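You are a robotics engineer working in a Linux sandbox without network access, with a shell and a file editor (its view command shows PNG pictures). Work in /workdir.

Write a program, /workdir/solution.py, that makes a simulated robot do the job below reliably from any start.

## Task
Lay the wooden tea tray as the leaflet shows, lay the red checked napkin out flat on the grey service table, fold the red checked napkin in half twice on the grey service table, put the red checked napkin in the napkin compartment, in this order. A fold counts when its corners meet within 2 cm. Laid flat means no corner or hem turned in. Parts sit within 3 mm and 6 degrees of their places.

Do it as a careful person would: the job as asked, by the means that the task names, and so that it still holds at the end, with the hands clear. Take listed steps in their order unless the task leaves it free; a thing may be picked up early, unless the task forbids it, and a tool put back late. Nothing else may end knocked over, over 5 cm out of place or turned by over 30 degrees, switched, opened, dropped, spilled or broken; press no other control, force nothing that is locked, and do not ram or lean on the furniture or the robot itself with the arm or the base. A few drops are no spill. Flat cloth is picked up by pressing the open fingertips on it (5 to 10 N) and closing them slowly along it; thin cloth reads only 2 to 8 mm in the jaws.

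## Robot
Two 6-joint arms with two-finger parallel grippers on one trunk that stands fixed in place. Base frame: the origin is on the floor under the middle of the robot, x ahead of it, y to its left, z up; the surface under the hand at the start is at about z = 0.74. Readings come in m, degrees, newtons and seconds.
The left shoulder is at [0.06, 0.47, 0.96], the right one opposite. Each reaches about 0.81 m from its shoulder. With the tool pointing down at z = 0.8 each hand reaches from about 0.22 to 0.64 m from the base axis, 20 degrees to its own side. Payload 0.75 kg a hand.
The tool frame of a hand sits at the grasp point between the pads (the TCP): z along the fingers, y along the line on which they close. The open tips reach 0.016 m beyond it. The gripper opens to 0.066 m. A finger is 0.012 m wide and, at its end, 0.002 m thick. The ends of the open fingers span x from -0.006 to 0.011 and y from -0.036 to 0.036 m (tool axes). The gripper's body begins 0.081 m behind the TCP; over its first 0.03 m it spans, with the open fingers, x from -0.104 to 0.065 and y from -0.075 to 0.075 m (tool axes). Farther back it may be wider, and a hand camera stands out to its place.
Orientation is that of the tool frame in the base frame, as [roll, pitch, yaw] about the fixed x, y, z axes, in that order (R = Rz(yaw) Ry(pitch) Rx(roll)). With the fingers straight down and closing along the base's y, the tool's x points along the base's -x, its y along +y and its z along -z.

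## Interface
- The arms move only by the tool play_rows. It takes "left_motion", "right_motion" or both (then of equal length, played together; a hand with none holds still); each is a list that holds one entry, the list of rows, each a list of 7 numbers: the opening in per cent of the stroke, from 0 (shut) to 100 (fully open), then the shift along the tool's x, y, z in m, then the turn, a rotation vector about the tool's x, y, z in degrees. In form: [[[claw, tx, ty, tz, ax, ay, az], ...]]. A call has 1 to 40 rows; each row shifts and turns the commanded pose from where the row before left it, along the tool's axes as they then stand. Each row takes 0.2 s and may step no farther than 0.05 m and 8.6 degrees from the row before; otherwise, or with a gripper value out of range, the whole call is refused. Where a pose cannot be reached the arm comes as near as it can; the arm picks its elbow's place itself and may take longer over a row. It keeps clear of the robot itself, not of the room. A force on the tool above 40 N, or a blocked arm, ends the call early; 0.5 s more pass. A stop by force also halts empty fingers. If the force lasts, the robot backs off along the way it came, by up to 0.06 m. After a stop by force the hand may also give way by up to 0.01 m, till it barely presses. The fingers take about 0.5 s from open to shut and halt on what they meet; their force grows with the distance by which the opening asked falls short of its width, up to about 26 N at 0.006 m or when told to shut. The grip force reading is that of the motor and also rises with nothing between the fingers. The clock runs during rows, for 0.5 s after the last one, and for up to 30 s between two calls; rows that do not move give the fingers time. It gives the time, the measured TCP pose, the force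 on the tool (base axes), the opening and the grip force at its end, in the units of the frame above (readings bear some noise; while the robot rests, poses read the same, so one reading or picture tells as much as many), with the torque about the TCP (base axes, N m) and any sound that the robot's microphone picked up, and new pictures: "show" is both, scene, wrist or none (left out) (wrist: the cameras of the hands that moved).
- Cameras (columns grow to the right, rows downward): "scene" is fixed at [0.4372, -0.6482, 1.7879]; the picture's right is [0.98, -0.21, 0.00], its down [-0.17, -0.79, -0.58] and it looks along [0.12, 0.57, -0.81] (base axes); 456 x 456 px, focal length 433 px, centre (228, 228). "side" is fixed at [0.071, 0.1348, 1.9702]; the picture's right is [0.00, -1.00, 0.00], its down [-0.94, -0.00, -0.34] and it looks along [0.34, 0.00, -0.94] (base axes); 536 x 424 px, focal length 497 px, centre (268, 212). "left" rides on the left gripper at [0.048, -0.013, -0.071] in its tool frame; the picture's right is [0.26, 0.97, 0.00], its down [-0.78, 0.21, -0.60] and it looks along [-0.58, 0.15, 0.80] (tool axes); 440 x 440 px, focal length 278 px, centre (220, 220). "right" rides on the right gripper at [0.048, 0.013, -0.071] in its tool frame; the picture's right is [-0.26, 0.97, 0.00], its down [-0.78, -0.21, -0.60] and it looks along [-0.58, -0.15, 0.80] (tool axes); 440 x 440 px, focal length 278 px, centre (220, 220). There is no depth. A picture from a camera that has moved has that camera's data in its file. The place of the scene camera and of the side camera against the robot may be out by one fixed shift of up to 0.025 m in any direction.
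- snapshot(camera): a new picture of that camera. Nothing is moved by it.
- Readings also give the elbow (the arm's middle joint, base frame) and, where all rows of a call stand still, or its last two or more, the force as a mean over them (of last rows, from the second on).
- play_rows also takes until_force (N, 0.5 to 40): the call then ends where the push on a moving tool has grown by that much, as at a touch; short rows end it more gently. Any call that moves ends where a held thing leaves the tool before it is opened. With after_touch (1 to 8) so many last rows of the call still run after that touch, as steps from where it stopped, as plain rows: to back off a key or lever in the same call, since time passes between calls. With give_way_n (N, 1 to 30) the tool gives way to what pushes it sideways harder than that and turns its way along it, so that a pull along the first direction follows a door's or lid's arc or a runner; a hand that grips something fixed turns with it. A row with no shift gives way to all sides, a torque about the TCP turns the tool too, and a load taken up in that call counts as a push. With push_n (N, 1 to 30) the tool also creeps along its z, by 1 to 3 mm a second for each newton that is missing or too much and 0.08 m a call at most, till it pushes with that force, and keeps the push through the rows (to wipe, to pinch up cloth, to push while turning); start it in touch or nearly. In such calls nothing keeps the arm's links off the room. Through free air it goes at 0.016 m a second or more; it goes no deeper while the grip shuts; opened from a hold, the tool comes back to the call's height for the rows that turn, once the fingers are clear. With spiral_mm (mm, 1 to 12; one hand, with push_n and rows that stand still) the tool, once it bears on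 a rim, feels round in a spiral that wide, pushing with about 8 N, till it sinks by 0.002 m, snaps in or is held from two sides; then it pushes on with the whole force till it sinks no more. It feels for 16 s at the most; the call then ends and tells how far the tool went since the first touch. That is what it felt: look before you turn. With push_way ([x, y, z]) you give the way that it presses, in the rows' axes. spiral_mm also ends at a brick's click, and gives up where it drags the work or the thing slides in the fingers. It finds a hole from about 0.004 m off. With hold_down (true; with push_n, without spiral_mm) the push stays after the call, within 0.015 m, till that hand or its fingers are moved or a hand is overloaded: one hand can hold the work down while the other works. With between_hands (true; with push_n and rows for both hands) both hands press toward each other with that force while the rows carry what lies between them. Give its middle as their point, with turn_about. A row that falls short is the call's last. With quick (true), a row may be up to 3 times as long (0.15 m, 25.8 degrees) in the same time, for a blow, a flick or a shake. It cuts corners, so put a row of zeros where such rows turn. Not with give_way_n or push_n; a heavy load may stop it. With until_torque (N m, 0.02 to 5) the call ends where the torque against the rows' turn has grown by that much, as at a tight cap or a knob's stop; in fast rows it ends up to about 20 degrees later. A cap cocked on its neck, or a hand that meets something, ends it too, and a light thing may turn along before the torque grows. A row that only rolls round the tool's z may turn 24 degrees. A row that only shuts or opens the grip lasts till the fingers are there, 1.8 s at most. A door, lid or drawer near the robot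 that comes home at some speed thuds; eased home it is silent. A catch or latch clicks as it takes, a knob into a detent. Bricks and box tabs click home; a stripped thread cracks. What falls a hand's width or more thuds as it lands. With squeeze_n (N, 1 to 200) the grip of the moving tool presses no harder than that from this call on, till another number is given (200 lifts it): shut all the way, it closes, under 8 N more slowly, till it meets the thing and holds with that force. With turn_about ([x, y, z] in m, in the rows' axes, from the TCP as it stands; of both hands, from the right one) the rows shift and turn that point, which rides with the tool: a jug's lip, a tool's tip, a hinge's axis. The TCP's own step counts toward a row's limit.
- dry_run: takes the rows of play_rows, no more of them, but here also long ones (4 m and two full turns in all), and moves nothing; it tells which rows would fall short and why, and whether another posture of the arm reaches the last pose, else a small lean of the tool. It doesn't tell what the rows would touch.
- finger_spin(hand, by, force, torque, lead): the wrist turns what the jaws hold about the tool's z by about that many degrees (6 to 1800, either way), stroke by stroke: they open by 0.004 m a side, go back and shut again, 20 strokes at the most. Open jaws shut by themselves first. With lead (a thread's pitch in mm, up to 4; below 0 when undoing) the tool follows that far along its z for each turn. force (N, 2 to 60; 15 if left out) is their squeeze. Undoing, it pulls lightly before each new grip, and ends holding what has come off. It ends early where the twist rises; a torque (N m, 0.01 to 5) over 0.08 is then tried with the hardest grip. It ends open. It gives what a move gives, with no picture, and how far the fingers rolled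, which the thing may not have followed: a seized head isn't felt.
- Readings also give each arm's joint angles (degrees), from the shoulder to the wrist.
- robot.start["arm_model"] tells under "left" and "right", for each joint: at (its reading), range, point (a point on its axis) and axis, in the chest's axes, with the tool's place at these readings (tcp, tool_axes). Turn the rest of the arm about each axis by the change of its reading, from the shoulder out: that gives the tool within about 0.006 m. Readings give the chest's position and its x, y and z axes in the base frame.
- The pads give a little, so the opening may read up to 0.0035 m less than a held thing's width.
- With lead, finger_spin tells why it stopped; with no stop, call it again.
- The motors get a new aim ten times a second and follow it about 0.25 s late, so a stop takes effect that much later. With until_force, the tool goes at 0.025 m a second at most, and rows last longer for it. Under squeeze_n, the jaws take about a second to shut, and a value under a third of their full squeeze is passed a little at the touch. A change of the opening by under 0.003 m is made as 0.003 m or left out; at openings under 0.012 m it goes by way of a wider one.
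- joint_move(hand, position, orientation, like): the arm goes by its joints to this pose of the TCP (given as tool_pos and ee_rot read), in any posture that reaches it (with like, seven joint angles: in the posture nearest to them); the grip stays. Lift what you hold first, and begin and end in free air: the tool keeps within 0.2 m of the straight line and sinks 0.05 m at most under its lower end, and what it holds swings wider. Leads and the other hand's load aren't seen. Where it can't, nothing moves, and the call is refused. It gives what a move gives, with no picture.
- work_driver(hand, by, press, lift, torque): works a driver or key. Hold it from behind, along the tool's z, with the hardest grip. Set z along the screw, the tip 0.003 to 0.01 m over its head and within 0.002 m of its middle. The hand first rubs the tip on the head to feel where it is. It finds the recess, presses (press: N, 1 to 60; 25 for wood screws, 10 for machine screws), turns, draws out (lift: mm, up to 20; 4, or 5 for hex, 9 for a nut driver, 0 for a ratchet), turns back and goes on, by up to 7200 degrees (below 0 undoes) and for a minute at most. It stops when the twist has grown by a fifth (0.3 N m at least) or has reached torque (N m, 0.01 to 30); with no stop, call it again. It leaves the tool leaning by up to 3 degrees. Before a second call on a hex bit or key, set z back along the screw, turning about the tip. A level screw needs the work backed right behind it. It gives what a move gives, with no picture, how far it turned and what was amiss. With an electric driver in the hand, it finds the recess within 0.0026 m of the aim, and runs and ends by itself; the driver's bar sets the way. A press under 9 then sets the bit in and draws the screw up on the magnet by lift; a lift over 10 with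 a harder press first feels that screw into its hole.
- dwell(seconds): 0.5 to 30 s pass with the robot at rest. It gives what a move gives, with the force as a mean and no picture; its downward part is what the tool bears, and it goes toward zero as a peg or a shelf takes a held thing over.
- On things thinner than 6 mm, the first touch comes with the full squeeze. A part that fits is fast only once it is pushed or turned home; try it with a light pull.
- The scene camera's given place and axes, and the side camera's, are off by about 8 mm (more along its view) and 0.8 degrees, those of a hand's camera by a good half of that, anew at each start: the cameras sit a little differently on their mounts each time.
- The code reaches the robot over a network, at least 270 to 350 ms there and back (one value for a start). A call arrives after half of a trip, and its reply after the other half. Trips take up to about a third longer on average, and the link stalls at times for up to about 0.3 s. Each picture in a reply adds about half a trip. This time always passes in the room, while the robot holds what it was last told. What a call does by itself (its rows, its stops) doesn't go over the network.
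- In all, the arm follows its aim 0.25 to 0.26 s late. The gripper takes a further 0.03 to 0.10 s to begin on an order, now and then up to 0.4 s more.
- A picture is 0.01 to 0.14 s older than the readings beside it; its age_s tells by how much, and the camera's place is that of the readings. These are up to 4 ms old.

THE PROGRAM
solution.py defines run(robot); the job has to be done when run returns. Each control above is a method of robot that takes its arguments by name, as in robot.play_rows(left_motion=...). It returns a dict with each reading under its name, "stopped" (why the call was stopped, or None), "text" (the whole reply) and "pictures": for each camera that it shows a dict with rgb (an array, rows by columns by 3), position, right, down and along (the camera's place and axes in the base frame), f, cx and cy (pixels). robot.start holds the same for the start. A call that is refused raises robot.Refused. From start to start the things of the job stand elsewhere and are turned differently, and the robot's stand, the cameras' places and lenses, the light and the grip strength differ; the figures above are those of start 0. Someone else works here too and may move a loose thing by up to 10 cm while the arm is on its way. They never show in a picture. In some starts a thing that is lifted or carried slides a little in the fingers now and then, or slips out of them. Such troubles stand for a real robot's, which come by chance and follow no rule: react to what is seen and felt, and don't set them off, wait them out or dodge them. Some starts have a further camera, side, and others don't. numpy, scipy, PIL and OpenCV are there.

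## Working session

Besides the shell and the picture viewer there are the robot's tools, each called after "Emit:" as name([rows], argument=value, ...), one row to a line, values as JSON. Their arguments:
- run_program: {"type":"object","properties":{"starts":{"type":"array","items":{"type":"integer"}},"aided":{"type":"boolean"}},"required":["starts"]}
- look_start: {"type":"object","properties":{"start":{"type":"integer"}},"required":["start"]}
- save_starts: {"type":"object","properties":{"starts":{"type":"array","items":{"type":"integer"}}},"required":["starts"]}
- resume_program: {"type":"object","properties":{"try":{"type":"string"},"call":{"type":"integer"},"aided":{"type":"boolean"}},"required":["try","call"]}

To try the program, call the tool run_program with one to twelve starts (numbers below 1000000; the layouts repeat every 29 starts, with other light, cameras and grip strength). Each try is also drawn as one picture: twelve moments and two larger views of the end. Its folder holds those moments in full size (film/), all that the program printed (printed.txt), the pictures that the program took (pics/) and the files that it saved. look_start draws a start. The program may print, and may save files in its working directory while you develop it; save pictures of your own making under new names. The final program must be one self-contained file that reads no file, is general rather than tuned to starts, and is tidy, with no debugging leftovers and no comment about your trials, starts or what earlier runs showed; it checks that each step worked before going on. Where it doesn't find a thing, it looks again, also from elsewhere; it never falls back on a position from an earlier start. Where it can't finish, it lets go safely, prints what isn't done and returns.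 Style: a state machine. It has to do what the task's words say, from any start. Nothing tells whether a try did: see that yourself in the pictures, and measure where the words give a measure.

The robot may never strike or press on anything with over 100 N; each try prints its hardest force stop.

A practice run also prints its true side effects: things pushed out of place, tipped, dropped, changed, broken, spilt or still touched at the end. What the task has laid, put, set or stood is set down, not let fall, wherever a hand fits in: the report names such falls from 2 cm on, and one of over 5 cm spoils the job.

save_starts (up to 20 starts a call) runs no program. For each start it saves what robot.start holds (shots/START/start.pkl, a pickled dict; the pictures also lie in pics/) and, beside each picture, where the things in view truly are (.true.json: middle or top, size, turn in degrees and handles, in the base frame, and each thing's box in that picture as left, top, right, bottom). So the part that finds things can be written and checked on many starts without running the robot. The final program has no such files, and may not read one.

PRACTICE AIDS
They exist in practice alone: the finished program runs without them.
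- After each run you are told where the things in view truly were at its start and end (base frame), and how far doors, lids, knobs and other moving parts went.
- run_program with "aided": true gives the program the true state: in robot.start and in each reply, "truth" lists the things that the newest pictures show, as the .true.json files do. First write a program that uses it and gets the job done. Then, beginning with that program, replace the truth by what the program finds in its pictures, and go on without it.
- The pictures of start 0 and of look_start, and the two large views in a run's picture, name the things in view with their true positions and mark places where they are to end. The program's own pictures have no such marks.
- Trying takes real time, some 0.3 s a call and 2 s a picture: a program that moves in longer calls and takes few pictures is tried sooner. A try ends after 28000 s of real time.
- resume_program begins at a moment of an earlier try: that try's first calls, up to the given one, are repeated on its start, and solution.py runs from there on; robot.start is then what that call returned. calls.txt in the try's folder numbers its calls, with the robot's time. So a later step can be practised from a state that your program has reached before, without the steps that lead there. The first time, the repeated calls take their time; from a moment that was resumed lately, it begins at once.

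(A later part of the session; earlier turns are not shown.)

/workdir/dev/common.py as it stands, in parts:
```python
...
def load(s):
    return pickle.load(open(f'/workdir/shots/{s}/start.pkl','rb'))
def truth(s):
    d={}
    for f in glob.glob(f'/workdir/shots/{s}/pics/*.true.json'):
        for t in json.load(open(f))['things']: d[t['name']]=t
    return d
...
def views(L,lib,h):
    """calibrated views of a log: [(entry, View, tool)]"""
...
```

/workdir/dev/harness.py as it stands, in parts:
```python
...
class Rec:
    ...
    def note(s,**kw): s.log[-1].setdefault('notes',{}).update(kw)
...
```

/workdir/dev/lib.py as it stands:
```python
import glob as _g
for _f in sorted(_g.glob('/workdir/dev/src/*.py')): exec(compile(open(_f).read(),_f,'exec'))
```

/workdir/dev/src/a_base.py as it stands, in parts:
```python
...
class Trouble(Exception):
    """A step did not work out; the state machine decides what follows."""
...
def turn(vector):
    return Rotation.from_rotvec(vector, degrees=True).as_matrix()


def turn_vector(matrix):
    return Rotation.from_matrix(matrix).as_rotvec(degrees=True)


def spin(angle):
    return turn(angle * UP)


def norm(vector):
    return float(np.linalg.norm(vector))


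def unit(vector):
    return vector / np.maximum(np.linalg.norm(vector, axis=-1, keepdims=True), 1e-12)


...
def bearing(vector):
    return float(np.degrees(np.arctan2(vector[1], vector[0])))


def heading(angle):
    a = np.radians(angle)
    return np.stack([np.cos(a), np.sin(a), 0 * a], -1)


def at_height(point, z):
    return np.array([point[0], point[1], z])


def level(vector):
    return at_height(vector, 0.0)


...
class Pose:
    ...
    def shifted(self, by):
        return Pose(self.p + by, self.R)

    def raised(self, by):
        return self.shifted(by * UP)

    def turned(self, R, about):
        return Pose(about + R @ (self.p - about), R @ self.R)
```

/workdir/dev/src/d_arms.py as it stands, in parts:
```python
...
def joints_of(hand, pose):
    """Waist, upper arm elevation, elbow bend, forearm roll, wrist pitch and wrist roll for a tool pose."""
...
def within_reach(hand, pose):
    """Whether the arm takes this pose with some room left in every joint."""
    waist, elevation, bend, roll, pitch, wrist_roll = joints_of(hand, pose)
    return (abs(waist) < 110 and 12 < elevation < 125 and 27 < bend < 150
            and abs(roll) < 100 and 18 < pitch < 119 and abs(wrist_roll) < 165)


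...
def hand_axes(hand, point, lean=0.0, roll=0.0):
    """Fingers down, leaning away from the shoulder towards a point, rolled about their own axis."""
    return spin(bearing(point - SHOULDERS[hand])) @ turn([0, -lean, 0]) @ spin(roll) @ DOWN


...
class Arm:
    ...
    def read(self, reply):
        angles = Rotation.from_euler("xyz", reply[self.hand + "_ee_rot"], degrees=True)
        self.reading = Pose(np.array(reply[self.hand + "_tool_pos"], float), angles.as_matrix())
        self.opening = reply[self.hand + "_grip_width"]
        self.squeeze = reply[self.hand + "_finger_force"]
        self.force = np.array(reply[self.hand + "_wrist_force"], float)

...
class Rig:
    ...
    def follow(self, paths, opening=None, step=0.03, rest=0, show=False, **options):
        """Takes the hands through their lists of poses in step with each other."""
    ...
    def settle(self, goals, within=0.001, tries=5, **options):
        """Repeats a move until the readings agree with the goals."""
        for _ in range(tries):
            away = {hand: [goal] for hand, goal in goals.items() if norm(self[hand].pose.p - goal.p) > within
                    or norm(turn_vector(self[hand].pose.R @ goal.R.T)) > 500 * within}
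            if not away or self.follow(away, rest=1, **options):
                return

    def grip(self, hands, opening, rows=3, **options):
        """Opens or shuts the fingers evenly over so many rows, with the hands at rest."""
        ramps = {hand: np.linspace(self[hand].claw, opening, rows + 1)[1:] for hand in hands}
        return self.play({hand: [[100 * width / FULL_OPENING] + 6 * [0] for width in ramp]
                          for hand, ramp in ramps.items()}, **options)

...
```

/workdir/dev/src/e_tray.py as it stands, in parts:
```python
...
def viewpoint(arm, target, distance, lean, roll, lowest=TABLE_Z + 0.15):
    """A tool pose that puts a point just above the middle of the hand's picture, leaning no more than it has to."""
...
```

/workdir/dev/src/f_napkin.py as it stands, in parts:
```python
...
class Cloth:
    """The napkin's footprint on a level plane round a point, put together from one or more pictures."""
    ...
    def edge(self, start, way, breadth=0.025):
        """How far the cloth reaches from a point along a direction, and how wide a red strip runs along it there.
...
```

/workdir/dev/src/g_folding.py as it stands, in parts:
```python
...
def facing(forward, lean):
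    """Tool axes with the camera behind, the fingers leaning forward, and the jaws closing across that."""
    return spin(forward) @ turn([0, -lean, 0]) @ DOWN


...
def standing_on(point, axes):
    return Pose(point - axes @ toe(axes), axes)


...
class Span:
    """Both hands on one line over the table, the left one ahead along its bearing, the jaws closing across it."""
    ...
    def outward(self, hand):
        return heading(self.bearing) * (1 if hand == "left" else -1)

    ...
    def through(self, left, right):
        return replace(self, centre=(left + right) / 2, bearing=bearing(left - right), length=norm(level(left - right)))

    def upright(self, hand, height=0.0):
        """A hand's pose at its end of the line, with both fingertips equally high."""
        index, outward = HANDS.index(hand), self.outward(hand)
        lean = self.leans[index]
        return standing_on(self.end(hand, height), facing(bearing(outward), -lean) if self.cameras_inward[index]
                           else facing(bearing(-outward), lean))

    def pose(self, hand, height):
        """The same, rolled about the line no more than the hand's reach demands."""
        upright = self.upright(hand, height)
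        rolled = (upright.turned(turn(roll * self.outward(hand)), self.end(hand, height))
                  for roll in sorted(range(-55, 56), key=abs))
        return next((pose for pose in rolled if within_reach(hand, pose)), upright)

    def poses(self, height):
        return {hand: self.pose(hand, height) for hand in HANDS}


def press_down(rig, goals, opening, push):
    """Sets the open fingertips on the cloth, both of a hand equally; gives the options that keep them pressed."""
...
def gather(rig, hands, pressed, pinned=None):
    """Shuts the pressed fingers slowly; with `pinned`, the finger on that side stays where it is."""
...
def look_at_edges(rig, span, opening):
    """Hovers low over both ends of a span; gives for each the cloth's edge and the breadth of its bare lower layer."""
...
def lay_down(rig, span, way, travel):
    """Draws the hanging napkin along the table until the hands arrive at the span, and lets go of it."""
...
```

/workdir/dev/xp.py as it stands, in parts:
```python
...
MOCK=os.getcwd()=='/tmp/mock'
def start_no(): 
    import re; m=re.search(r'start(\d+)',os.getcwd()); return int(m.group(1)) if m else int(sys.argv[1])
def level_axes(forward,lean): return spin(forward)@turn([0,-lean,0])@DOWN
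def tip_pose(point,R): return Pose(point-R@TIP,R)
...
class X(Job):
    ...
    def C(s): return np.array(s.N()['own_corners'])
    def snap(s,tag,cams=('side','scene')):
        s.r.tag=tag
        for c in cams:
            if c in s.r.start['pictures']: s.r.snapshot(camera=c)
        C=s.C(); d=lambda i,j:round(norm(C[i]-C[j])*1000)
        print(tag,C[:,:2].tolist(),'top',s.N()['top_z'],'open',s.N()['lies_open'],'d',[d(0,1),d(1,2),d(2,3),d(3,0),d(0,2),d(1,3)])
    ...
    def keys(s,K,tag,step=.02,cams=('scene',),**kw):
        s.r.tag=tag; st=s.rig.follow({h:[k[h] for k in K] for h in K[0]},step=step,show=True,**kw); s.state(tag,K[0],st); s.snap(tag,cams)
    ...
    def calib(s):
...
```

View /workdir/view/a.png

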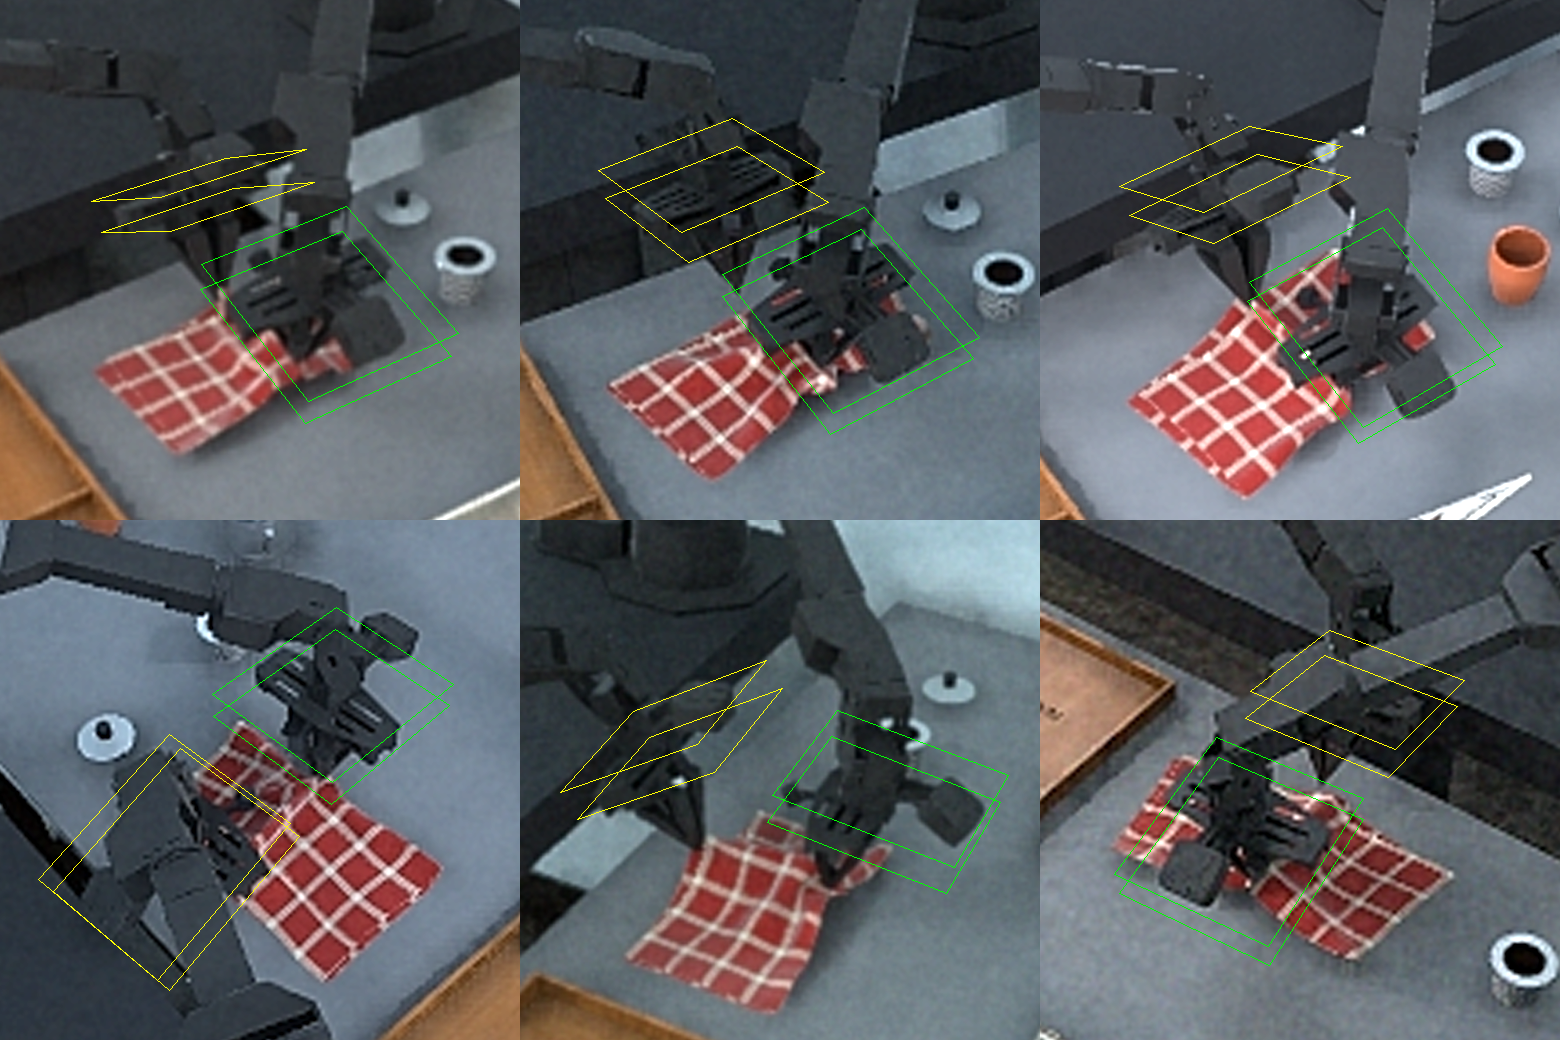

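```bash
cd /workdir/dev; cat > xq.py <<'E'
"""cloth experiments, second set"""
from xp import *
SPH=np.array([[0,y,-.095,.024] for y in(-.052,-.026,0,.026,.052)]+[[-.045,0,-.105,.025],[-.078,0,-.1,.03],[.048,0,-.078,.022],[0,0,-.135,.035],[0,0,-.17,.03],[0,0,-.2,.035],[0,.025,-.055,.022],[0,-.025,-.055,.022],[0,0,-.02,.02]])
def balls(h,P):
    j=joints_of(h,P); el=SHOULDERS[h]+UPPER_ARM*(spin(j[0])@turn([0,-j[1],0]))[:,0]; w=P([0,0,-.2])
    return np.r_[P(SPH[:,:3]),w+np.linspace(.15,1,7)[:,None]*(el-w)],np.r_[SPH[:,3],[.035]*7]
def clearance(A,B):
    (a,ra),(b,rb)=balls('left',A),balls('right',B); return (np.linalg.norm(a[:,None]-b,axis=2)-ra[:,None]-rb).min()
def floor_gap(h,P): a,r=balls(h,P); return (a[:,2]-r)[:11].min()-TABLE_Z
def tilted(h,point,R,about=None):
    ax=np.cross(unit(level(point-SHOULDERS[h])),UP) if about is None else about
    for t in sorted(range(-60,61),key=abs):
        P=tip_pose(point,turn(ax*t)@R)
        if within_reach(h,P): return P
    print('  NO TILT',h,point); return tip_pose(point,R)
def see(s,tag,c=(.38,.05),cams=('scene',)):
    s.r.tag=tag; P=Span(np.array([*c,0]),90,.36,(0,0)).poses(.25)
    s.rig.follow({h:[P[h]] for h in P},opening=FULL_OPENING,rest=1,show=True)
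    V=list(s.rig.views.values()); s.snap(tag,cams)
    if MOCK:
        import types; C=np.array([[.46,.22,.741],[.30,.22,.741],[.30,-.1,.741],[.46,-.1,.741]])
        return types.SimpleNamespace(corners=C,centre=C.mean(0),yaw=0,edge=lambda *a:(.08,.01))
    return Cloth(V,np.array([*c,0]))
def edges(s,span,w):
    if MOCK: return {h:(span.end(h)+.01*span.outward(h),.01) for h in HANDS}
    E=look_at_edges(s.rig,span,w); return E
def grab(s,span,w,push=6):
    rig=s.rig; G={h:span.upright(h) for h in HANDS}
    pressed=press_down(rig,G,w,push); gather(rig,HANDS,pressed)
    span=span.through(*[rig[h].pose(toe(G[h].R)) for h in HANDS])
    st=rig.follow({h:[span.pose(h,.03)] for h in HANDS},opening=0,step=.008,rest=1)
    return span if all(rig[h].opening>.0007 for h in G) else None
def fold1(s,y=.06,b=90):
    rig=s.rig; cl=see(s,'start',(.42,.05),()); C=cl.corners[np.argsort(cl.corners@heading(cl.yaw+90))]
    span=Span(None,0,0,(8,8)).through(C[2:].mean(0),C[:2].mean(0)); span.length-=.03
    s.r.tag='pinch'; E=edges(s,span,.045); span=span.through(*[E[h][0]-.015*span.outward(h) for h in HANDS])
    span=grab(s,span,.045)
    if not span: raise Trouble('no pinch')
    end=replace(span,centre=np.array([max(.43,s.tray.p[0]-.208+.18),y,0]),bearing=b,leans=(10,20))
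    s.r.tag='F1 low'; rig.follow({h:[replace(span,leans=(12,18)).pose(h,.16)] for h in HANDS},step=.02)
    lay_down(rig,end,heading(b-90),.24); return see(s,'F1 done',(.38,.06),())
def sweep(s,h,pin,inward,forward,lean,roll,w=.05,push=5,via=None):
    """roll<0: outer finger lower"""
    rig=s.rig; pin=at_height(pin,TABLE_Z)
    for l in range(lean,55):
        R=facing(forward,l); G=standing_on(pin-inward*w/2,R).turned(turn(roll*np.cross(UP,inward)),pin)
        if within_reach(h,G): break
    o='left' if h=='right' else 'right'; cl=lambda P:round(1000*clearance(**dict(zip('AB',(P,rig[o].pose) if h=='left' else (rig[o].pose,P)))))
    rig.go(h,G.raised(.1).shifted(0 if via is None else via),G.raised(.04),opening=w,rest=1,show=True)
    pressed=press_down(rig,{h:G},w,push); z0=rig[h].pose(toe(R))
    gather(rig,[h],pressed,inward); p=rig[h].pose(toe(R)); w0=rig[h].opening
    print('  sweep',h,'lean',l,'clear',cl(G),cl(G.raised(.04)),'floor',round(floor_gap(h,G)*1000),'land',np.round((z0+inward*w/2-pin)*1000,1),'shut',np.round((p-pin)*1000,1),'w',w0)
    return at_height(rig[h].pose(TIP),TABLE_Z),facing(forward,l)
def mirror(P,m,n): return P-2*((P-m)@n)*n
E
cat > /workdir/solution.py <<'E'
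import sys; sys.path.insert(0,'/workdir/dev')
from harness import wrap as hwrap
from xq import *
def main(robot):
    s=X(robot); s.calib(); rig=s.rig; k=start_no()
    kind,pin={8:('x',25),9:('x',25),15:('x',33),17:('x',33),21:('y',25),25:('y',25),37:('y',33),38:('y',33),44:('d',32),46:('d',32),50:('d',42),54:('d',42)}[k]
    print(kind,pin); pin/=1000
    cl=fold1(s); C=s.C(); C[:,2]=TABLE_Z
    if MOCK: C=np.array([[.3,.22,.74],[.3,-.1,.74],[.3,-.1,.74],[.3,.22,.74]])
    src,dst=(C[[0,3]],C[[1,2]]) if kind=='d' else (C[[1,2]],C[[0,3]])
    t=unit(dst.mean(0)-src.mean(0)); u=np.cross(t,UP); u*=np.sign(u[0]); m=(src.mean(0)+dst.mean(0))/2
    inner=src[0]+t*max(0,(src[1]-src[0])@t)+u*max(0,(src[1]-src[0])@u)
    far=cl.corners[np.argsort(cl.corners@u)][2:]; far=at_height(far[np.argmin(far@t)],TABLE_Z)
    s.r.tag='pinch2'; bu=bearing(u); H={}; R={}; rig.go('right',PARKED['right'])
    inw={'left':-u,'right':{'x':u,'y':t,'d':unit(u+t)}[kind]}
    H['left'],R['left']=sweep(s,'left',far-.027*u+.014*t,-u,bu-90,15,1)
    P={'x':inner+pin*u+.01*t,'y':inner+pin*t+.01*u,'d':inner+pin*inw['right']}[kind]
    f,l={'x':(bu+90,25),'y':(bu,30),'d':(bu+45,30)}[kind]
    H['right'],R['right']=sweep(s,'right',P,inw['right'],f,l,-1.5,via=np.array([-.03,-.03,0]))
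    s.snap('pinched2',('scene',)); L=norm(mirror(H['right'],m,t)-H['right']); K=[]
    R1=dict(R)
    if kind=='d': R1={'left':facing(bu-90,30),'right':turn(u*30)@facing(bu,20)}
    else: R1['left']=facing(bu-90,15)
    for a,z in((.03,.02),(.15,.05),(.3,.09),(.5,.125),(.7,.08),(.85,.04),(1,.012)):
        k_={}
        for h in HANDS:
            p=H[h]+a*(mirror(H[h],m,t)-H[h])+z*UP; Rm=turn(a*turn_vector(R1[h]@R[h].T))@R[h]
            k_[h]=tilted(h,p,Rm,u if h=='left' or kind!='x' else None)
        K.append(k_)
    print('  clear',[round(1000*clearance(k_['left'],k_['right'])) for k_ in K],'end lean',[np.round(K[-1][h].R[:2,2],2) for h in HANDS])
    s.keys(K[:4],'F2 hang',step=.015,opening=0,rest=1); s.keys(K[4:],'F2 low',step=.015,rest=1); rig.settle(K[-1],within=.0015,tries=2); s.snap('F2 low',('scene',))
    s.r.note(tips={h:rig[h].pose(TIP) for h in HANDS},held=H,m=m,t=t,u=u)
    s.r.tag='F2 open'; w=.03
    out={'left':u,'right':-u if kind=='x' else t}
    ax={h:K[-1][h].R[:,1]*np.sign(K[-1][h].R[:,1]@out[h]) for h in HANDS}; O={h:K[-1][h].shifted(level(ax[h])*w/2+max(0,abs(ax[h][2]))*w/2*UP) for h in HANDS}
    rig.follow({h:[O[h]] for h in HANDS},opening=w,rest=2,show=True); s.snap('F2 open',('scene',))
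    rig.follow({h:[O[h].shifted(.025*t+.002*UP),O[h].shifted(.04*t+.025*UP),O[h].shifted(.02*t+.13*UP)] for h in HANDS},step=.012)
    c=m+.08*t+.08*u; cl=see(s,'F2 done',(c[0]+.02,np.clip(c[1],-.02,.1)))
    rig.go('left',PARKED['left']); box=s.tray(COMPARTMENT); pin=.025; side=.03 if kind=='d' else .01
    way=heading(cl.yaw-90); mid=cl.centre-side*heading(cl.yaw); P=mid+way*(cl.edge(mid,way,.015)[0]-pin-(.008 if kind=='d' else 0))
    s.r.tag='sweep'; p,Rc=sweep(s,'right',P,-way,bearing(way)+90,5,-1.5 if kind=='d' else 2)
    def one(p,z,b=0): return {'right':tip_pose(at_height(p,TABLE_Z+z),level_axes(b,5))}
    c=box-[side,0,0]; Y=np.array([0,1,0])
    s.keys([{'right':tip_pose(p+.025*UP,Rc)},one(c+.16*Y,.05),one(c+.07*Y,.05)],'C hang',cams=(),opening=0,step=.015)
    K=[one(c-.02*Y,.035),one(c-(.088-pin)*Y,.016)]; s.keys(K,'C low',rest=1,cams=())
    rig.grip(['right'],.025,2); rig.go('right',K[-1]['right'].shifted(-.008*Y).raised(.03),K[-1]['right'].raised(.12),step=.012)
    s.r.tag='C done'; rig.go('right',viewpoint(rig['right'],box,.28,0,0),opening=FULL_OPENING,rest=1,show=True); s.snap('C done',())
    print('done')
run=hwrap(main)
E
for k in 8 9 21 25 44 46; do python3 mock.py $k; grep  'sweep\|clear\|NO' /tmp/mock/out.txt | cut -c1-150; done
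```

```text
done | real 1
calls 55 time 125.60000000000005
  sweep left lean 43 clear 413 397 floor 19 land [-1.1  6.4 -7.5] shut [ 1.4  6.8 -7.8] w 0.002
  sweep right lean 25 clear 53 49 floor 45 land [-4.3 -4.1 -6.1] shut [-6.3 -4.4 -5.8] w 0.002
  clear [46, 40, 33, 26, 21, 23, 44] end lean [array([ 0.  , -0.26]), array([0.13, 0.76])]
  sweep right lean 5 clear 367 357 floor 68 land [ 0.  -2.8 -2.6] shut [ 0.1 -4.8 -2.2] w 0.002
done | real 1
calls 54 time 123.60000000000005
  sweep left lean 43 clear 413 397 floor 19 land [ 2.4  2.2 -0.1] shut [3.8 0.9 2. ] w 0.002
  sweep right lean 25 clear 57 49 floor 45 land [-4.4 -4.  -6. ] shut [-6.3 -5.3 -6.8] w 0.002
  NO TILT right [0.319 0.211 0.752]
  clear [45, 40, 34, 28, 23, 25, 19] end lean [array([ 0.  , -0.26]), array([0.  , 0.42])]
  sweep right lean 5 clear 367 357 floor 68 land [-0.  -2.9 -2.6] shut [ 0.7 -5.  -2.2] w 0.002
done | real 1
calls 53 time 121.20000000000005
  sweep left lean 43 clear 413 397 floor 19 land [2.4 2.1 0. ] shut [3.8 2.4 0.1] w 0.002
  sweep right lean 30 clear 53 59 floor 38 land [-4.  -3.3 -5.7] shut [-4.8 -5.4 -6.4] w 0.002
  clear [53, 48, 43, 37, 39, 52, 66] end lean [array([ 0.  , -0.26]), array([0.5 , 0.55])]
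  sweep right lean 5 clear 367 357 floor 68 land [ 2.  -0.   0.2] shut [ 0.7 -2.3 -0.1] w 0.002
done | real 1
calls 53 time 122.80000000000005
  sweep left lean 43 clear 413 397 floor 19 land [ 1.5  2.6 -1.5] shut [ 3.8  2.6 -3.5] w 0.002
  sweep right lean 30 clear 53 61 floor 38 land [-3.4 -1.7 -4.9] shut [-1.9 -3.7 -4.4] w 0.002
  clear [50, 46, 41, 35, 38, 52, 63] end lean [array([ 0.  , -0.26]), array([0.5 , 0.53])]
  sweep right lean 5 clear 367 357 floor 68 land [1.9 0.1 0.1] shut [ 3.2 -1.8  0. ] w 0.002
  sweep left lean 43 clear 413 397 floor 19 land [ 1.5  2.6 -1.5] shut [ 3.8  2.6 -3.5] w 0.002
  sweep right lean 30 clear 53 61 floor 38 land [-3.4 -1.7 -4.9] shut [-1.9 -3.7 -4.4] w 0.002
  clear [50, 46, 41, 35, 38, 52, 63] end lean [array([ 0.  , -0.26]), array([0.5 , 0.53])]
  sweep right lean 5 clear 367 357 floor 68 land [1.9 0.1 0.1] shut [ 3.2 -1.8  0. ] w 0.002
  sweep left lean 43 clear 413 397 floor 19 land [ 1.5  2.6 -1.5] shut [ 3.8  2.6 -3.5] w 0.002
  sweep right lean 30 clear 53 61 floor 38 land [-3.4 -1.7 -4.9] shut [-1.9 -3.7 -4.4] w 0.002
  clear [50, 46, 41, 35, 38, 52, 63] end lean [array([ 0.  , -0.26]), array([0.5 , 0.53])]
  sweep right lean 5 clear 367 357 floor 68 land [1.9 0.1 0.1] shut [ 3.2 -1.8  0. ] w 0.002Traceback (most recent call last):
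  File "/workdir/dev/mock.py", line 33, in <module>
    m=Mock(int(sys.argv[1]) if len(sys.argv)>1 else 0); runpy.run_path('/workdir/solution.py')['run'](m); print('calls',m.n,'time',m.s['time'])
  File "/workdir/dev/mock.py", line 9, in __init__
    s.start=load(k); s.start['truth']=list(truth(k).values()); s.s=dict(s.start); s.n=0
            ~~~~^^^
  File "/workdir/dev/common.py", line 4, in load
    return pickle.load(open(f'/workdir/shots/{s}/start.pkl','rb'))
                       ~~~~^^^^^^^^^^^^^^^^^^^^^^^^^^^^^^^^^^^^^^
FileNotFoundError: [Errno 2] No such file or directory: '/workdir/shots/44/start.pkl'
Traceback (most recent call last):
  File "/workdir/dev/mock.py", line 33, in <module>
    m=Mock(int(sys.argv[1]) if len(sys.argv)>1 else 0); runpy.run_path('/workdir/solution.py')['run'](m); print('calls',m.n,'time',m.s['time'])
  File "/workdir/dev/mock.py", line 9, in __init__
    s.start=load(k); s.start['truth']=list(truth(k).values()); s.s=dict(s.start); s.n=0
            ~~~~^^^
  File "/workdir/dev/common.py", line 4, in load
    return pickle.load(open(f'/workdir/shots/{s}/start.pkl','rb'))
                       ~~~~^^^^^^^^^^^^^^^^^^^^^^^^^^^^^^^^^^^^^^
FileNotFoundError: [Errno 2] No such file or directory: '/workdir/shots/46/start.pkl'
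```

```bash
cd /workdir/dev; sed -i 's/s.start=load(k); s.start\[.truth.\]=list(truth(k).values())/k%=29; s.start=load(k); s.start["truth"]=list(truth(k).values())/' mock.py; sed -i "s/u if h=='left' or kind!='x' else None/u if h=='left' or kind=='y' else None/" ../solution.py
for k in 9 44 46; do python3 mock.py $k; grep  'sweep\|clear\|NO' /tmp/mock/out.txt | cut -c1-150; done
```

```text
done | real 1
calls 54 time 123.60000000000005
  sweep left lean 43 clear 413 397 floor 19 land [ 2.4  2.2 -0.1] shut [3.8 0.9 2. ] w 0.002
  sweep right lean 25 clear 57 49 floor 45 land [-4.4 -4.  -6. ] shut [-6.3 -5.3 -6.8] w 0.002
  NO TILT right [0.319 0.211 0.752]
  clear [45, 40, 34, 28, 23, 25, 19] end lean [array([ 0.  , -0.26]), array([0.  , 0.42])]
  sweep right lean 5 clear 367 357 floor 68 land [-0.  -2.9 -2.6] shut [ 0.7 -5.  -2.2] w 0.002
done | real 1
calls 52 time 120.60000000000004
  sweep left lean 15 clear 609 597 floor 58 land [ 0.1  1.5 -2.2] shut [ 2.2  1.7 -2.3] w 0.002
  sweep right lean 54 clear 66 61 floor 0 land [-4.1 -1.1 -4.5] shut [-6.9 -0.1 -5.9] w 0.002
  clear [63, 59, 55, 52, 34, 19, 10] end lean [array([ 0. , -0.5]), array([0.22, 0.28])]
  sweep right lean 5 clear 367 355 floor 66 land [ 1.4  0.7 -1.4] shut [ 2.6 -1.4 -1.2] w 0.002
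done | real 1
calls 52 time 121.80000000000004
  sweep left lean 15 clear 609 597 floor 58 land [-0.2  2.  -2.3] shut [ 1.9  3.7 -1.5] w 0.002
  sweep right lean 54 clear 66 61 floor 0 land [-4.2 -1.3 -4.7] shut [-4.5  0.7 -4.4] w 0.002
  clear [61, 57, 53, 49, 31, 16, 7] end lean [array([ 0. , -0.5]), array([0.21, 0.28])]
  sweep right lean 5 clear 367 355 floor 66 land [ 1.4  0.7 -1.4] shut [ 1.2 -1.6 -1.4] w 0.002
```

```bash
cd /workdir/dev; python3 - <<'E'
from common import *
from lib import *
s=load(0)
m=s['arm_model']['right']; print(m.keys() if isinstance(m,dict) else type(m))
for j in m['joints']: print(j)
print(joints_of('right',Pose(np.array(s['right_tool_pos']),Rotation.from_euler('xyz',s['right_ee_rot'],degrees=True).as_matrix())),s['right_joint angles'])
for z in(.755,.86):
  for lean in(0,10,20,30,35,40,45,50):
    for r in np.arange(.85,.4,-.002):
        p=SHOULDERS['right']*[1,1,0]+[r,0,z]; P=Pose(p,hand_axes('right',p,lean))
        if within_reach('right',P): print(z,lean,round(r,3),joints_of('right',P).round()); break
E
```

```text
dict_keys(['at', 'range', 'point', 'axis', 'slides', 'tcp', 'tool_axes'])Traceback (most recent call last):
  File "<stdin>", line 5, in <module>
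KeyError: 'joints'
```

```bash
cd /workdir/dev; python3 - <<'E'
from common import *
from lib import *
s=load(0)
m=s['arm_model']['right']; print(m['at'],m['range'])
print(joints_of('right',Pose(np.array(s['right_tool_pos']),Rotation.from_euler('xyz',s['right_ee_rot'],degrees=True).as_matrix())),s['right_joint angles'])
for z in(.755,.86):
  for lean in(0,10,20,30,35,40,45,50):
    for r in np.arange(.85,.4,-.002):
        p=SHOULDERS['right']*[1,1,0]+[r,0,z]; P=Pose(p,hand_axes('right',p,lean))
        if within_reach('right',P): print(z,lean,round(r,3),joints_of('right',P).round()); break
E
```

```text
[62.81, 29.94, 0.0, 54.85, 0.02, 96.21, 62.55] [[-175.0, 175.0], [-104.0, 70.0], [0.0, 0.0], [2.0, 178.0], [-175.0, 175.0], [-105.0, 126.0], [-175.0, 175.0]]
[62.8446 48.8158 43.5848 -0.0587 96.2141 62.6356] [62.8, 29.9, 0.0, 54.9, 0.0, 96.2, 62.6]
0.755 0 0.588 [ 0. 13. 28.  0. 75.  0.]
0.755 10 0.622 [ 0. 13. 28.  0. 65.  0.]
0.755 20 0.656 [ 0. 12. 28.  0. 54.  0.]
0.755 30 0.682 [ 0. 13. 32.  0. 41.  0.]
0.755 35 0.694 [ 0. 12. 33.  0. 34.  0.]
0.755 40 0.704 [ 0. 12. 35.  0. 27.  0.]
0.755 45 0.712 [ 0. 12. 37.  0. 20.  0.]
0.86 0 0.58 [ 0. 23. 27.  0. 86.  0.]
0.86 10 0.614 [ 0. 24. 28.  0. 75.  0.]
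0.86 20 0.65 [ 0. 22. 28.  0. 65.  0.]
0.86 30 0.684 [ 0. 21. 27.  0. 53.  0.]
0.86 35 0.7 [ 0. 20. 27.  0. 47.  0.]
0.86 40 0.714 [ 0. 19. 28.  0. 41.  0.]
0.86 45 0.728 [ 0. 18. 28.  0. 35.  0.]
0.86 50 0.74 [ 0. 17. 28.  0. 28.  0.]
```

```bash
cd /workdir/dev; python3 - <<'E'
from common import *
import collections
print(collections.Counter(tuple(np.round(truth(k)['wooden tea tray']['centre'][:2],3)) for k in range(29)))
for k in range(29): print(k,truth(k)['wooden tea tray']['centre'][:2],end='; ')
E
sed -i "s/max(.43,s.tray.p\[0\]-.208+.18),y,0/max(.41,s.tray.p[0]-.208+.175),max(.02,s.tray.p[1]+.123+.172),0/" xq.py
sed -i "s/C=np.array(\[\[.46,.22,.741\],\[.30,.22,.741\],\[.30,-.1,.741\],\[.46,-.1,.741\]\])/C=np.array([[.42,.2,.741],[.26,.2,.741],[.26,-.12,.741],[.42,-.12,.741]])/" xq.py
sed -i "s/C=np.array(\[\[.3,.22,.74\],\[.3,-.1,.74\],\[.3,-.1,.74\],\[.3,.22,.74\]\])/C=np.array([[.26,.2,.74],[.26,-.12,.74],[.26,-.12,.74],[.26,.2,.74]])/" ../solution.py
for k in 9 21 44; do python3 mock.py $k; grep  'sweep\|clear\|NO' /tmp/mock/out.txt | cut -c1-150; done
```

```text
done | real 1
calls 53 time 123.80000000000005
  sweep left lean 35 clear 370 352 floor 32 land [ 2.2  2.2 -0.8] shut [3.8 0.7 1.3] w 0.002
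  sweep right lean 54 clear 82 69 floor 0 land [-0.7 -3.1 -4.5] shut [-2.4 -4.5 -5. ] w 0.002
  clear [42, 46, 53, 56, 52, 47, 42] end lean [array([ 0.  , -0.26]), array([0.  , 0.81])]
  sweep right lean 5 clear 383 373 floor 68 land [ 2.1  0.5 -0.1] shut [ 3.  -1.6  0.2] w 0.002
done | real 1
calls 53 time 121.80000000000004
  sweep left lean 35 clear 370 352 floor 32 land [ 2.3  2.  -0.5] shut [ 3.8  2.5 -0.3] w 0.002
  sweep right lean 30 clear 48 55 floor 38 land [-3.6 -3.1 -5.3] shut [-4.3 -5.2 -6.1] w 0.002
  clear [40, 38, 35, 31, 28, 37, 56] end lean [array([ 0.  , -0.26]), array([0.5 , 0.37])]
  sweep right lean 5 clear 383 373 floor 68 land [-2.5 -1.1 -2.5] shut [-3.7 -3.3 -2.8] w 0.002
done | real 1
calls 52 time 119.80000000000004
  sweep left lean 15 clear 585 572 floor 58 land [ 1.  -2.2 -0.7] shut [ 3.1 -2.1 -0.9] w 0.002
  sweep right lean 47 clear 53 58 floor 12 land [-3.8 -1.1 -4.3] shut [-6.5 -0.3 -5.4] w 0.002
  clear [47, 44, 43, 44, 30, 17, 7] end lean [array([ 0. , -0.5]), array([0.2 , 0.23])]
  sweep right lean 5 clear 385 370 floor 66 land [ 1.5  1.1 -1.6] shut [ 2.8 -1.  -1.5] w 0.002Traceback (most recent call last):
  File "<stdin>", line 3, in <module>
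    self.update(iterable, **kwds)
    ~~~~~~~~~~~^^^^^^^^^^^^^^^^^^
    _count_elements(self, iterable)
    ~~~~~~~~~~~~~~~^^^^^^^^^^^^^^^^
  File "<stdin>", line 3, in <genexpr>
KeyError: 'wooden tea tray'
```

```bash
cd /workdir/dev; python3 - <<'E'
s=open('../solution.py').read()
s=s.replace("'d':unit(u+t)}","'d':heading(bu-27)}").replace("'x':(bu+90,25)","'x':(bu+90,12)").replace("'d':(bu+45,30)","'d':(bu+63,25)").replace("'d':inner+pin*inw['right']}","'d':inner+pin*inw['right']+.002*t}")
s=s.replace("R1={'left':facing(bu-90,30),'right':turn(u*30)@facing(bu,20)}","R1={'left':facing(bu-90,30),'right':facing(bu+63,15)}")
open('../solution.py','w').write(s)
from common import *
for k in range(29): print(k,truth(k).get('wooden tea tray',truth(k).get('napkin compartment',{})).get('centre',[0,0])[:2],end='; ')
E
for k in 8 9 21 44; do python3 mock.py $k; grep  'sweep\|clear\|NO' /tmp/mock/out.txt | cut -c1-150; done
```

```text
0 [0.438, -0.255]; 1 [0.438, -0.305]; 2 [0.388, -0.305]; 3 [0.488, -0.305]; 4 [0.388, -0.305]; 5 [0.438, -0.255]; 6 [0.438, -0.255]; 7 [0.388, -0.305]; 8 [0.388, -0.305]; 9 [0.438, -0.255]; 10 [0.388, -0.305]; 11 [0.388, -0.305]; 12 [0.388, -0.255]; 13 [0.388, -0.305]; 14 [0.438, -0.255]; 15 [0.438, -0.255]; 16 [0.388, -0.305]; 17 [0.438, -0.255]; 18 [0.438, -0.255]; 19 [0.438, -0.305]; 20 [0.388, -0.305]; 21 [0.438, -0.255]; 22 [0.438, -0.255]; 23 [0.388, -0.305]; 24 [0.388, -0.305]; 25 [0.438, -0.255]; 26 [0, 0]; 27 [0.438, -0.255]; 28 [0.488, -0.305]; done | real 1
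calls 54 time 123.00000000000006
  sweep left lean 35 clear 370 352 floor 32 land [2.6 1.8 0.3] shut [ 5.   1.8 -0.1] w 0.002
  sweep right lean 12 clear 37 34 floor 60 land [-4.5 -5.4 -6.4] shut [-6.6 -5.4 -6.2] w 0.002
  clear [23, 22, 21, 18, 10, 17, 32] end lean [array([ 0.  , -0.26]), array([0.11, 0.53])]
  sweep right lean 5 clear 383 373 floor 68 land [-0.  -2.9 -2.7] shut [ 0.  -4.9 -2.4] w 0.002
done | real 1
calls 54 time 121.80000000000005
  sweep left lean 35 clear 370 352 floor 32 land [ 2.2  2.2 -0.8] shut [3.8 0.7 1.3] w 0.002
  sweep right lean 12 clear 37 33 floor 60 land [-4.7 -5.2 -6.3] shut [-6.5 -6.6 -7.1] w 0.002
  clear [22, 21, 20, 18, 10, 19, 31] end lean [array([ 0.  , -0.26]), array([0.11, 0.53])]
  sweep right lean 5 clear 383 373 floor 68 land [-0.1 -3.  -2.7] shut [ 0.8 -5.1 -2.4] w 0.002
done | real 1
calls 53 time 121.80000000000004
  sweep left lean 35 clear 370 352 floor 32 land [ 2.3  2.  -0.5] shut [ 3.8  2.5 -0.3] w 0.002
  sweep right lean 30 clear 48 55 floor 38 land [-3.6 -3.1 -5.3] shut [-4.3 -5.2 -6.1] w 0.002
  clear [40, 38, 35, 31, 28, 37, 56] end lean [array([ 0.  , -0.26]), array([0.5 , 0.37])]
  sweep right lean 5 clear 383 373 floor 68 land [-2.5 -1.1 -2.5] shut [-3.7 -3.3 -2.8] w 0.002
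done | real 1
calls 52 time 118.60000000000005
  sweep left lean 15 clear 585 572 floor 58 land [ 1.  -2.2 -0.7] shut [ 3.1 -2.1 -0.9] w 0.002
  sweep right lean 36 clear 33 42 floor 29 land [-3.4 -3.9 -8.5] shut [-5.7 -3.8 -9.6] w 0.002
  clear [18, 16, 13, 9, 5, 2, -1] end lean [array([ 0. , -0.5]), array([0.12, 0.23])]
  sweep right lean 5 clear 385 370 floor 66 land [ 2.3  0.7 -1.6] shut [ 3.5 -1.4 -1.5] w 0.002
```

```bash
cd /workdir/dev; sed -i "s/'right':facing(bu+63,15)}/'right':facing(bu+45,30)}/" ../solution.py; for k in 44 46; do python3 mock.py $k; grep  'clear \[\|NO' /tmp/mock/out.txt | cut -c1-150; done
```

```text
done | real 1
calls 52 time 118.60000000000005
  clear [19, 20, 21, 22, 24, 14, 7] end lean [array([ 0. , -0.5]), array([0.27, 0.22])]
done | real 1
calls 52 time 119.60000000000005
  clear [19, 19, 20, 22, 24, 13, 6] end lean [array([ 0. , -0.5]), array([0.27, 0.22])]
```

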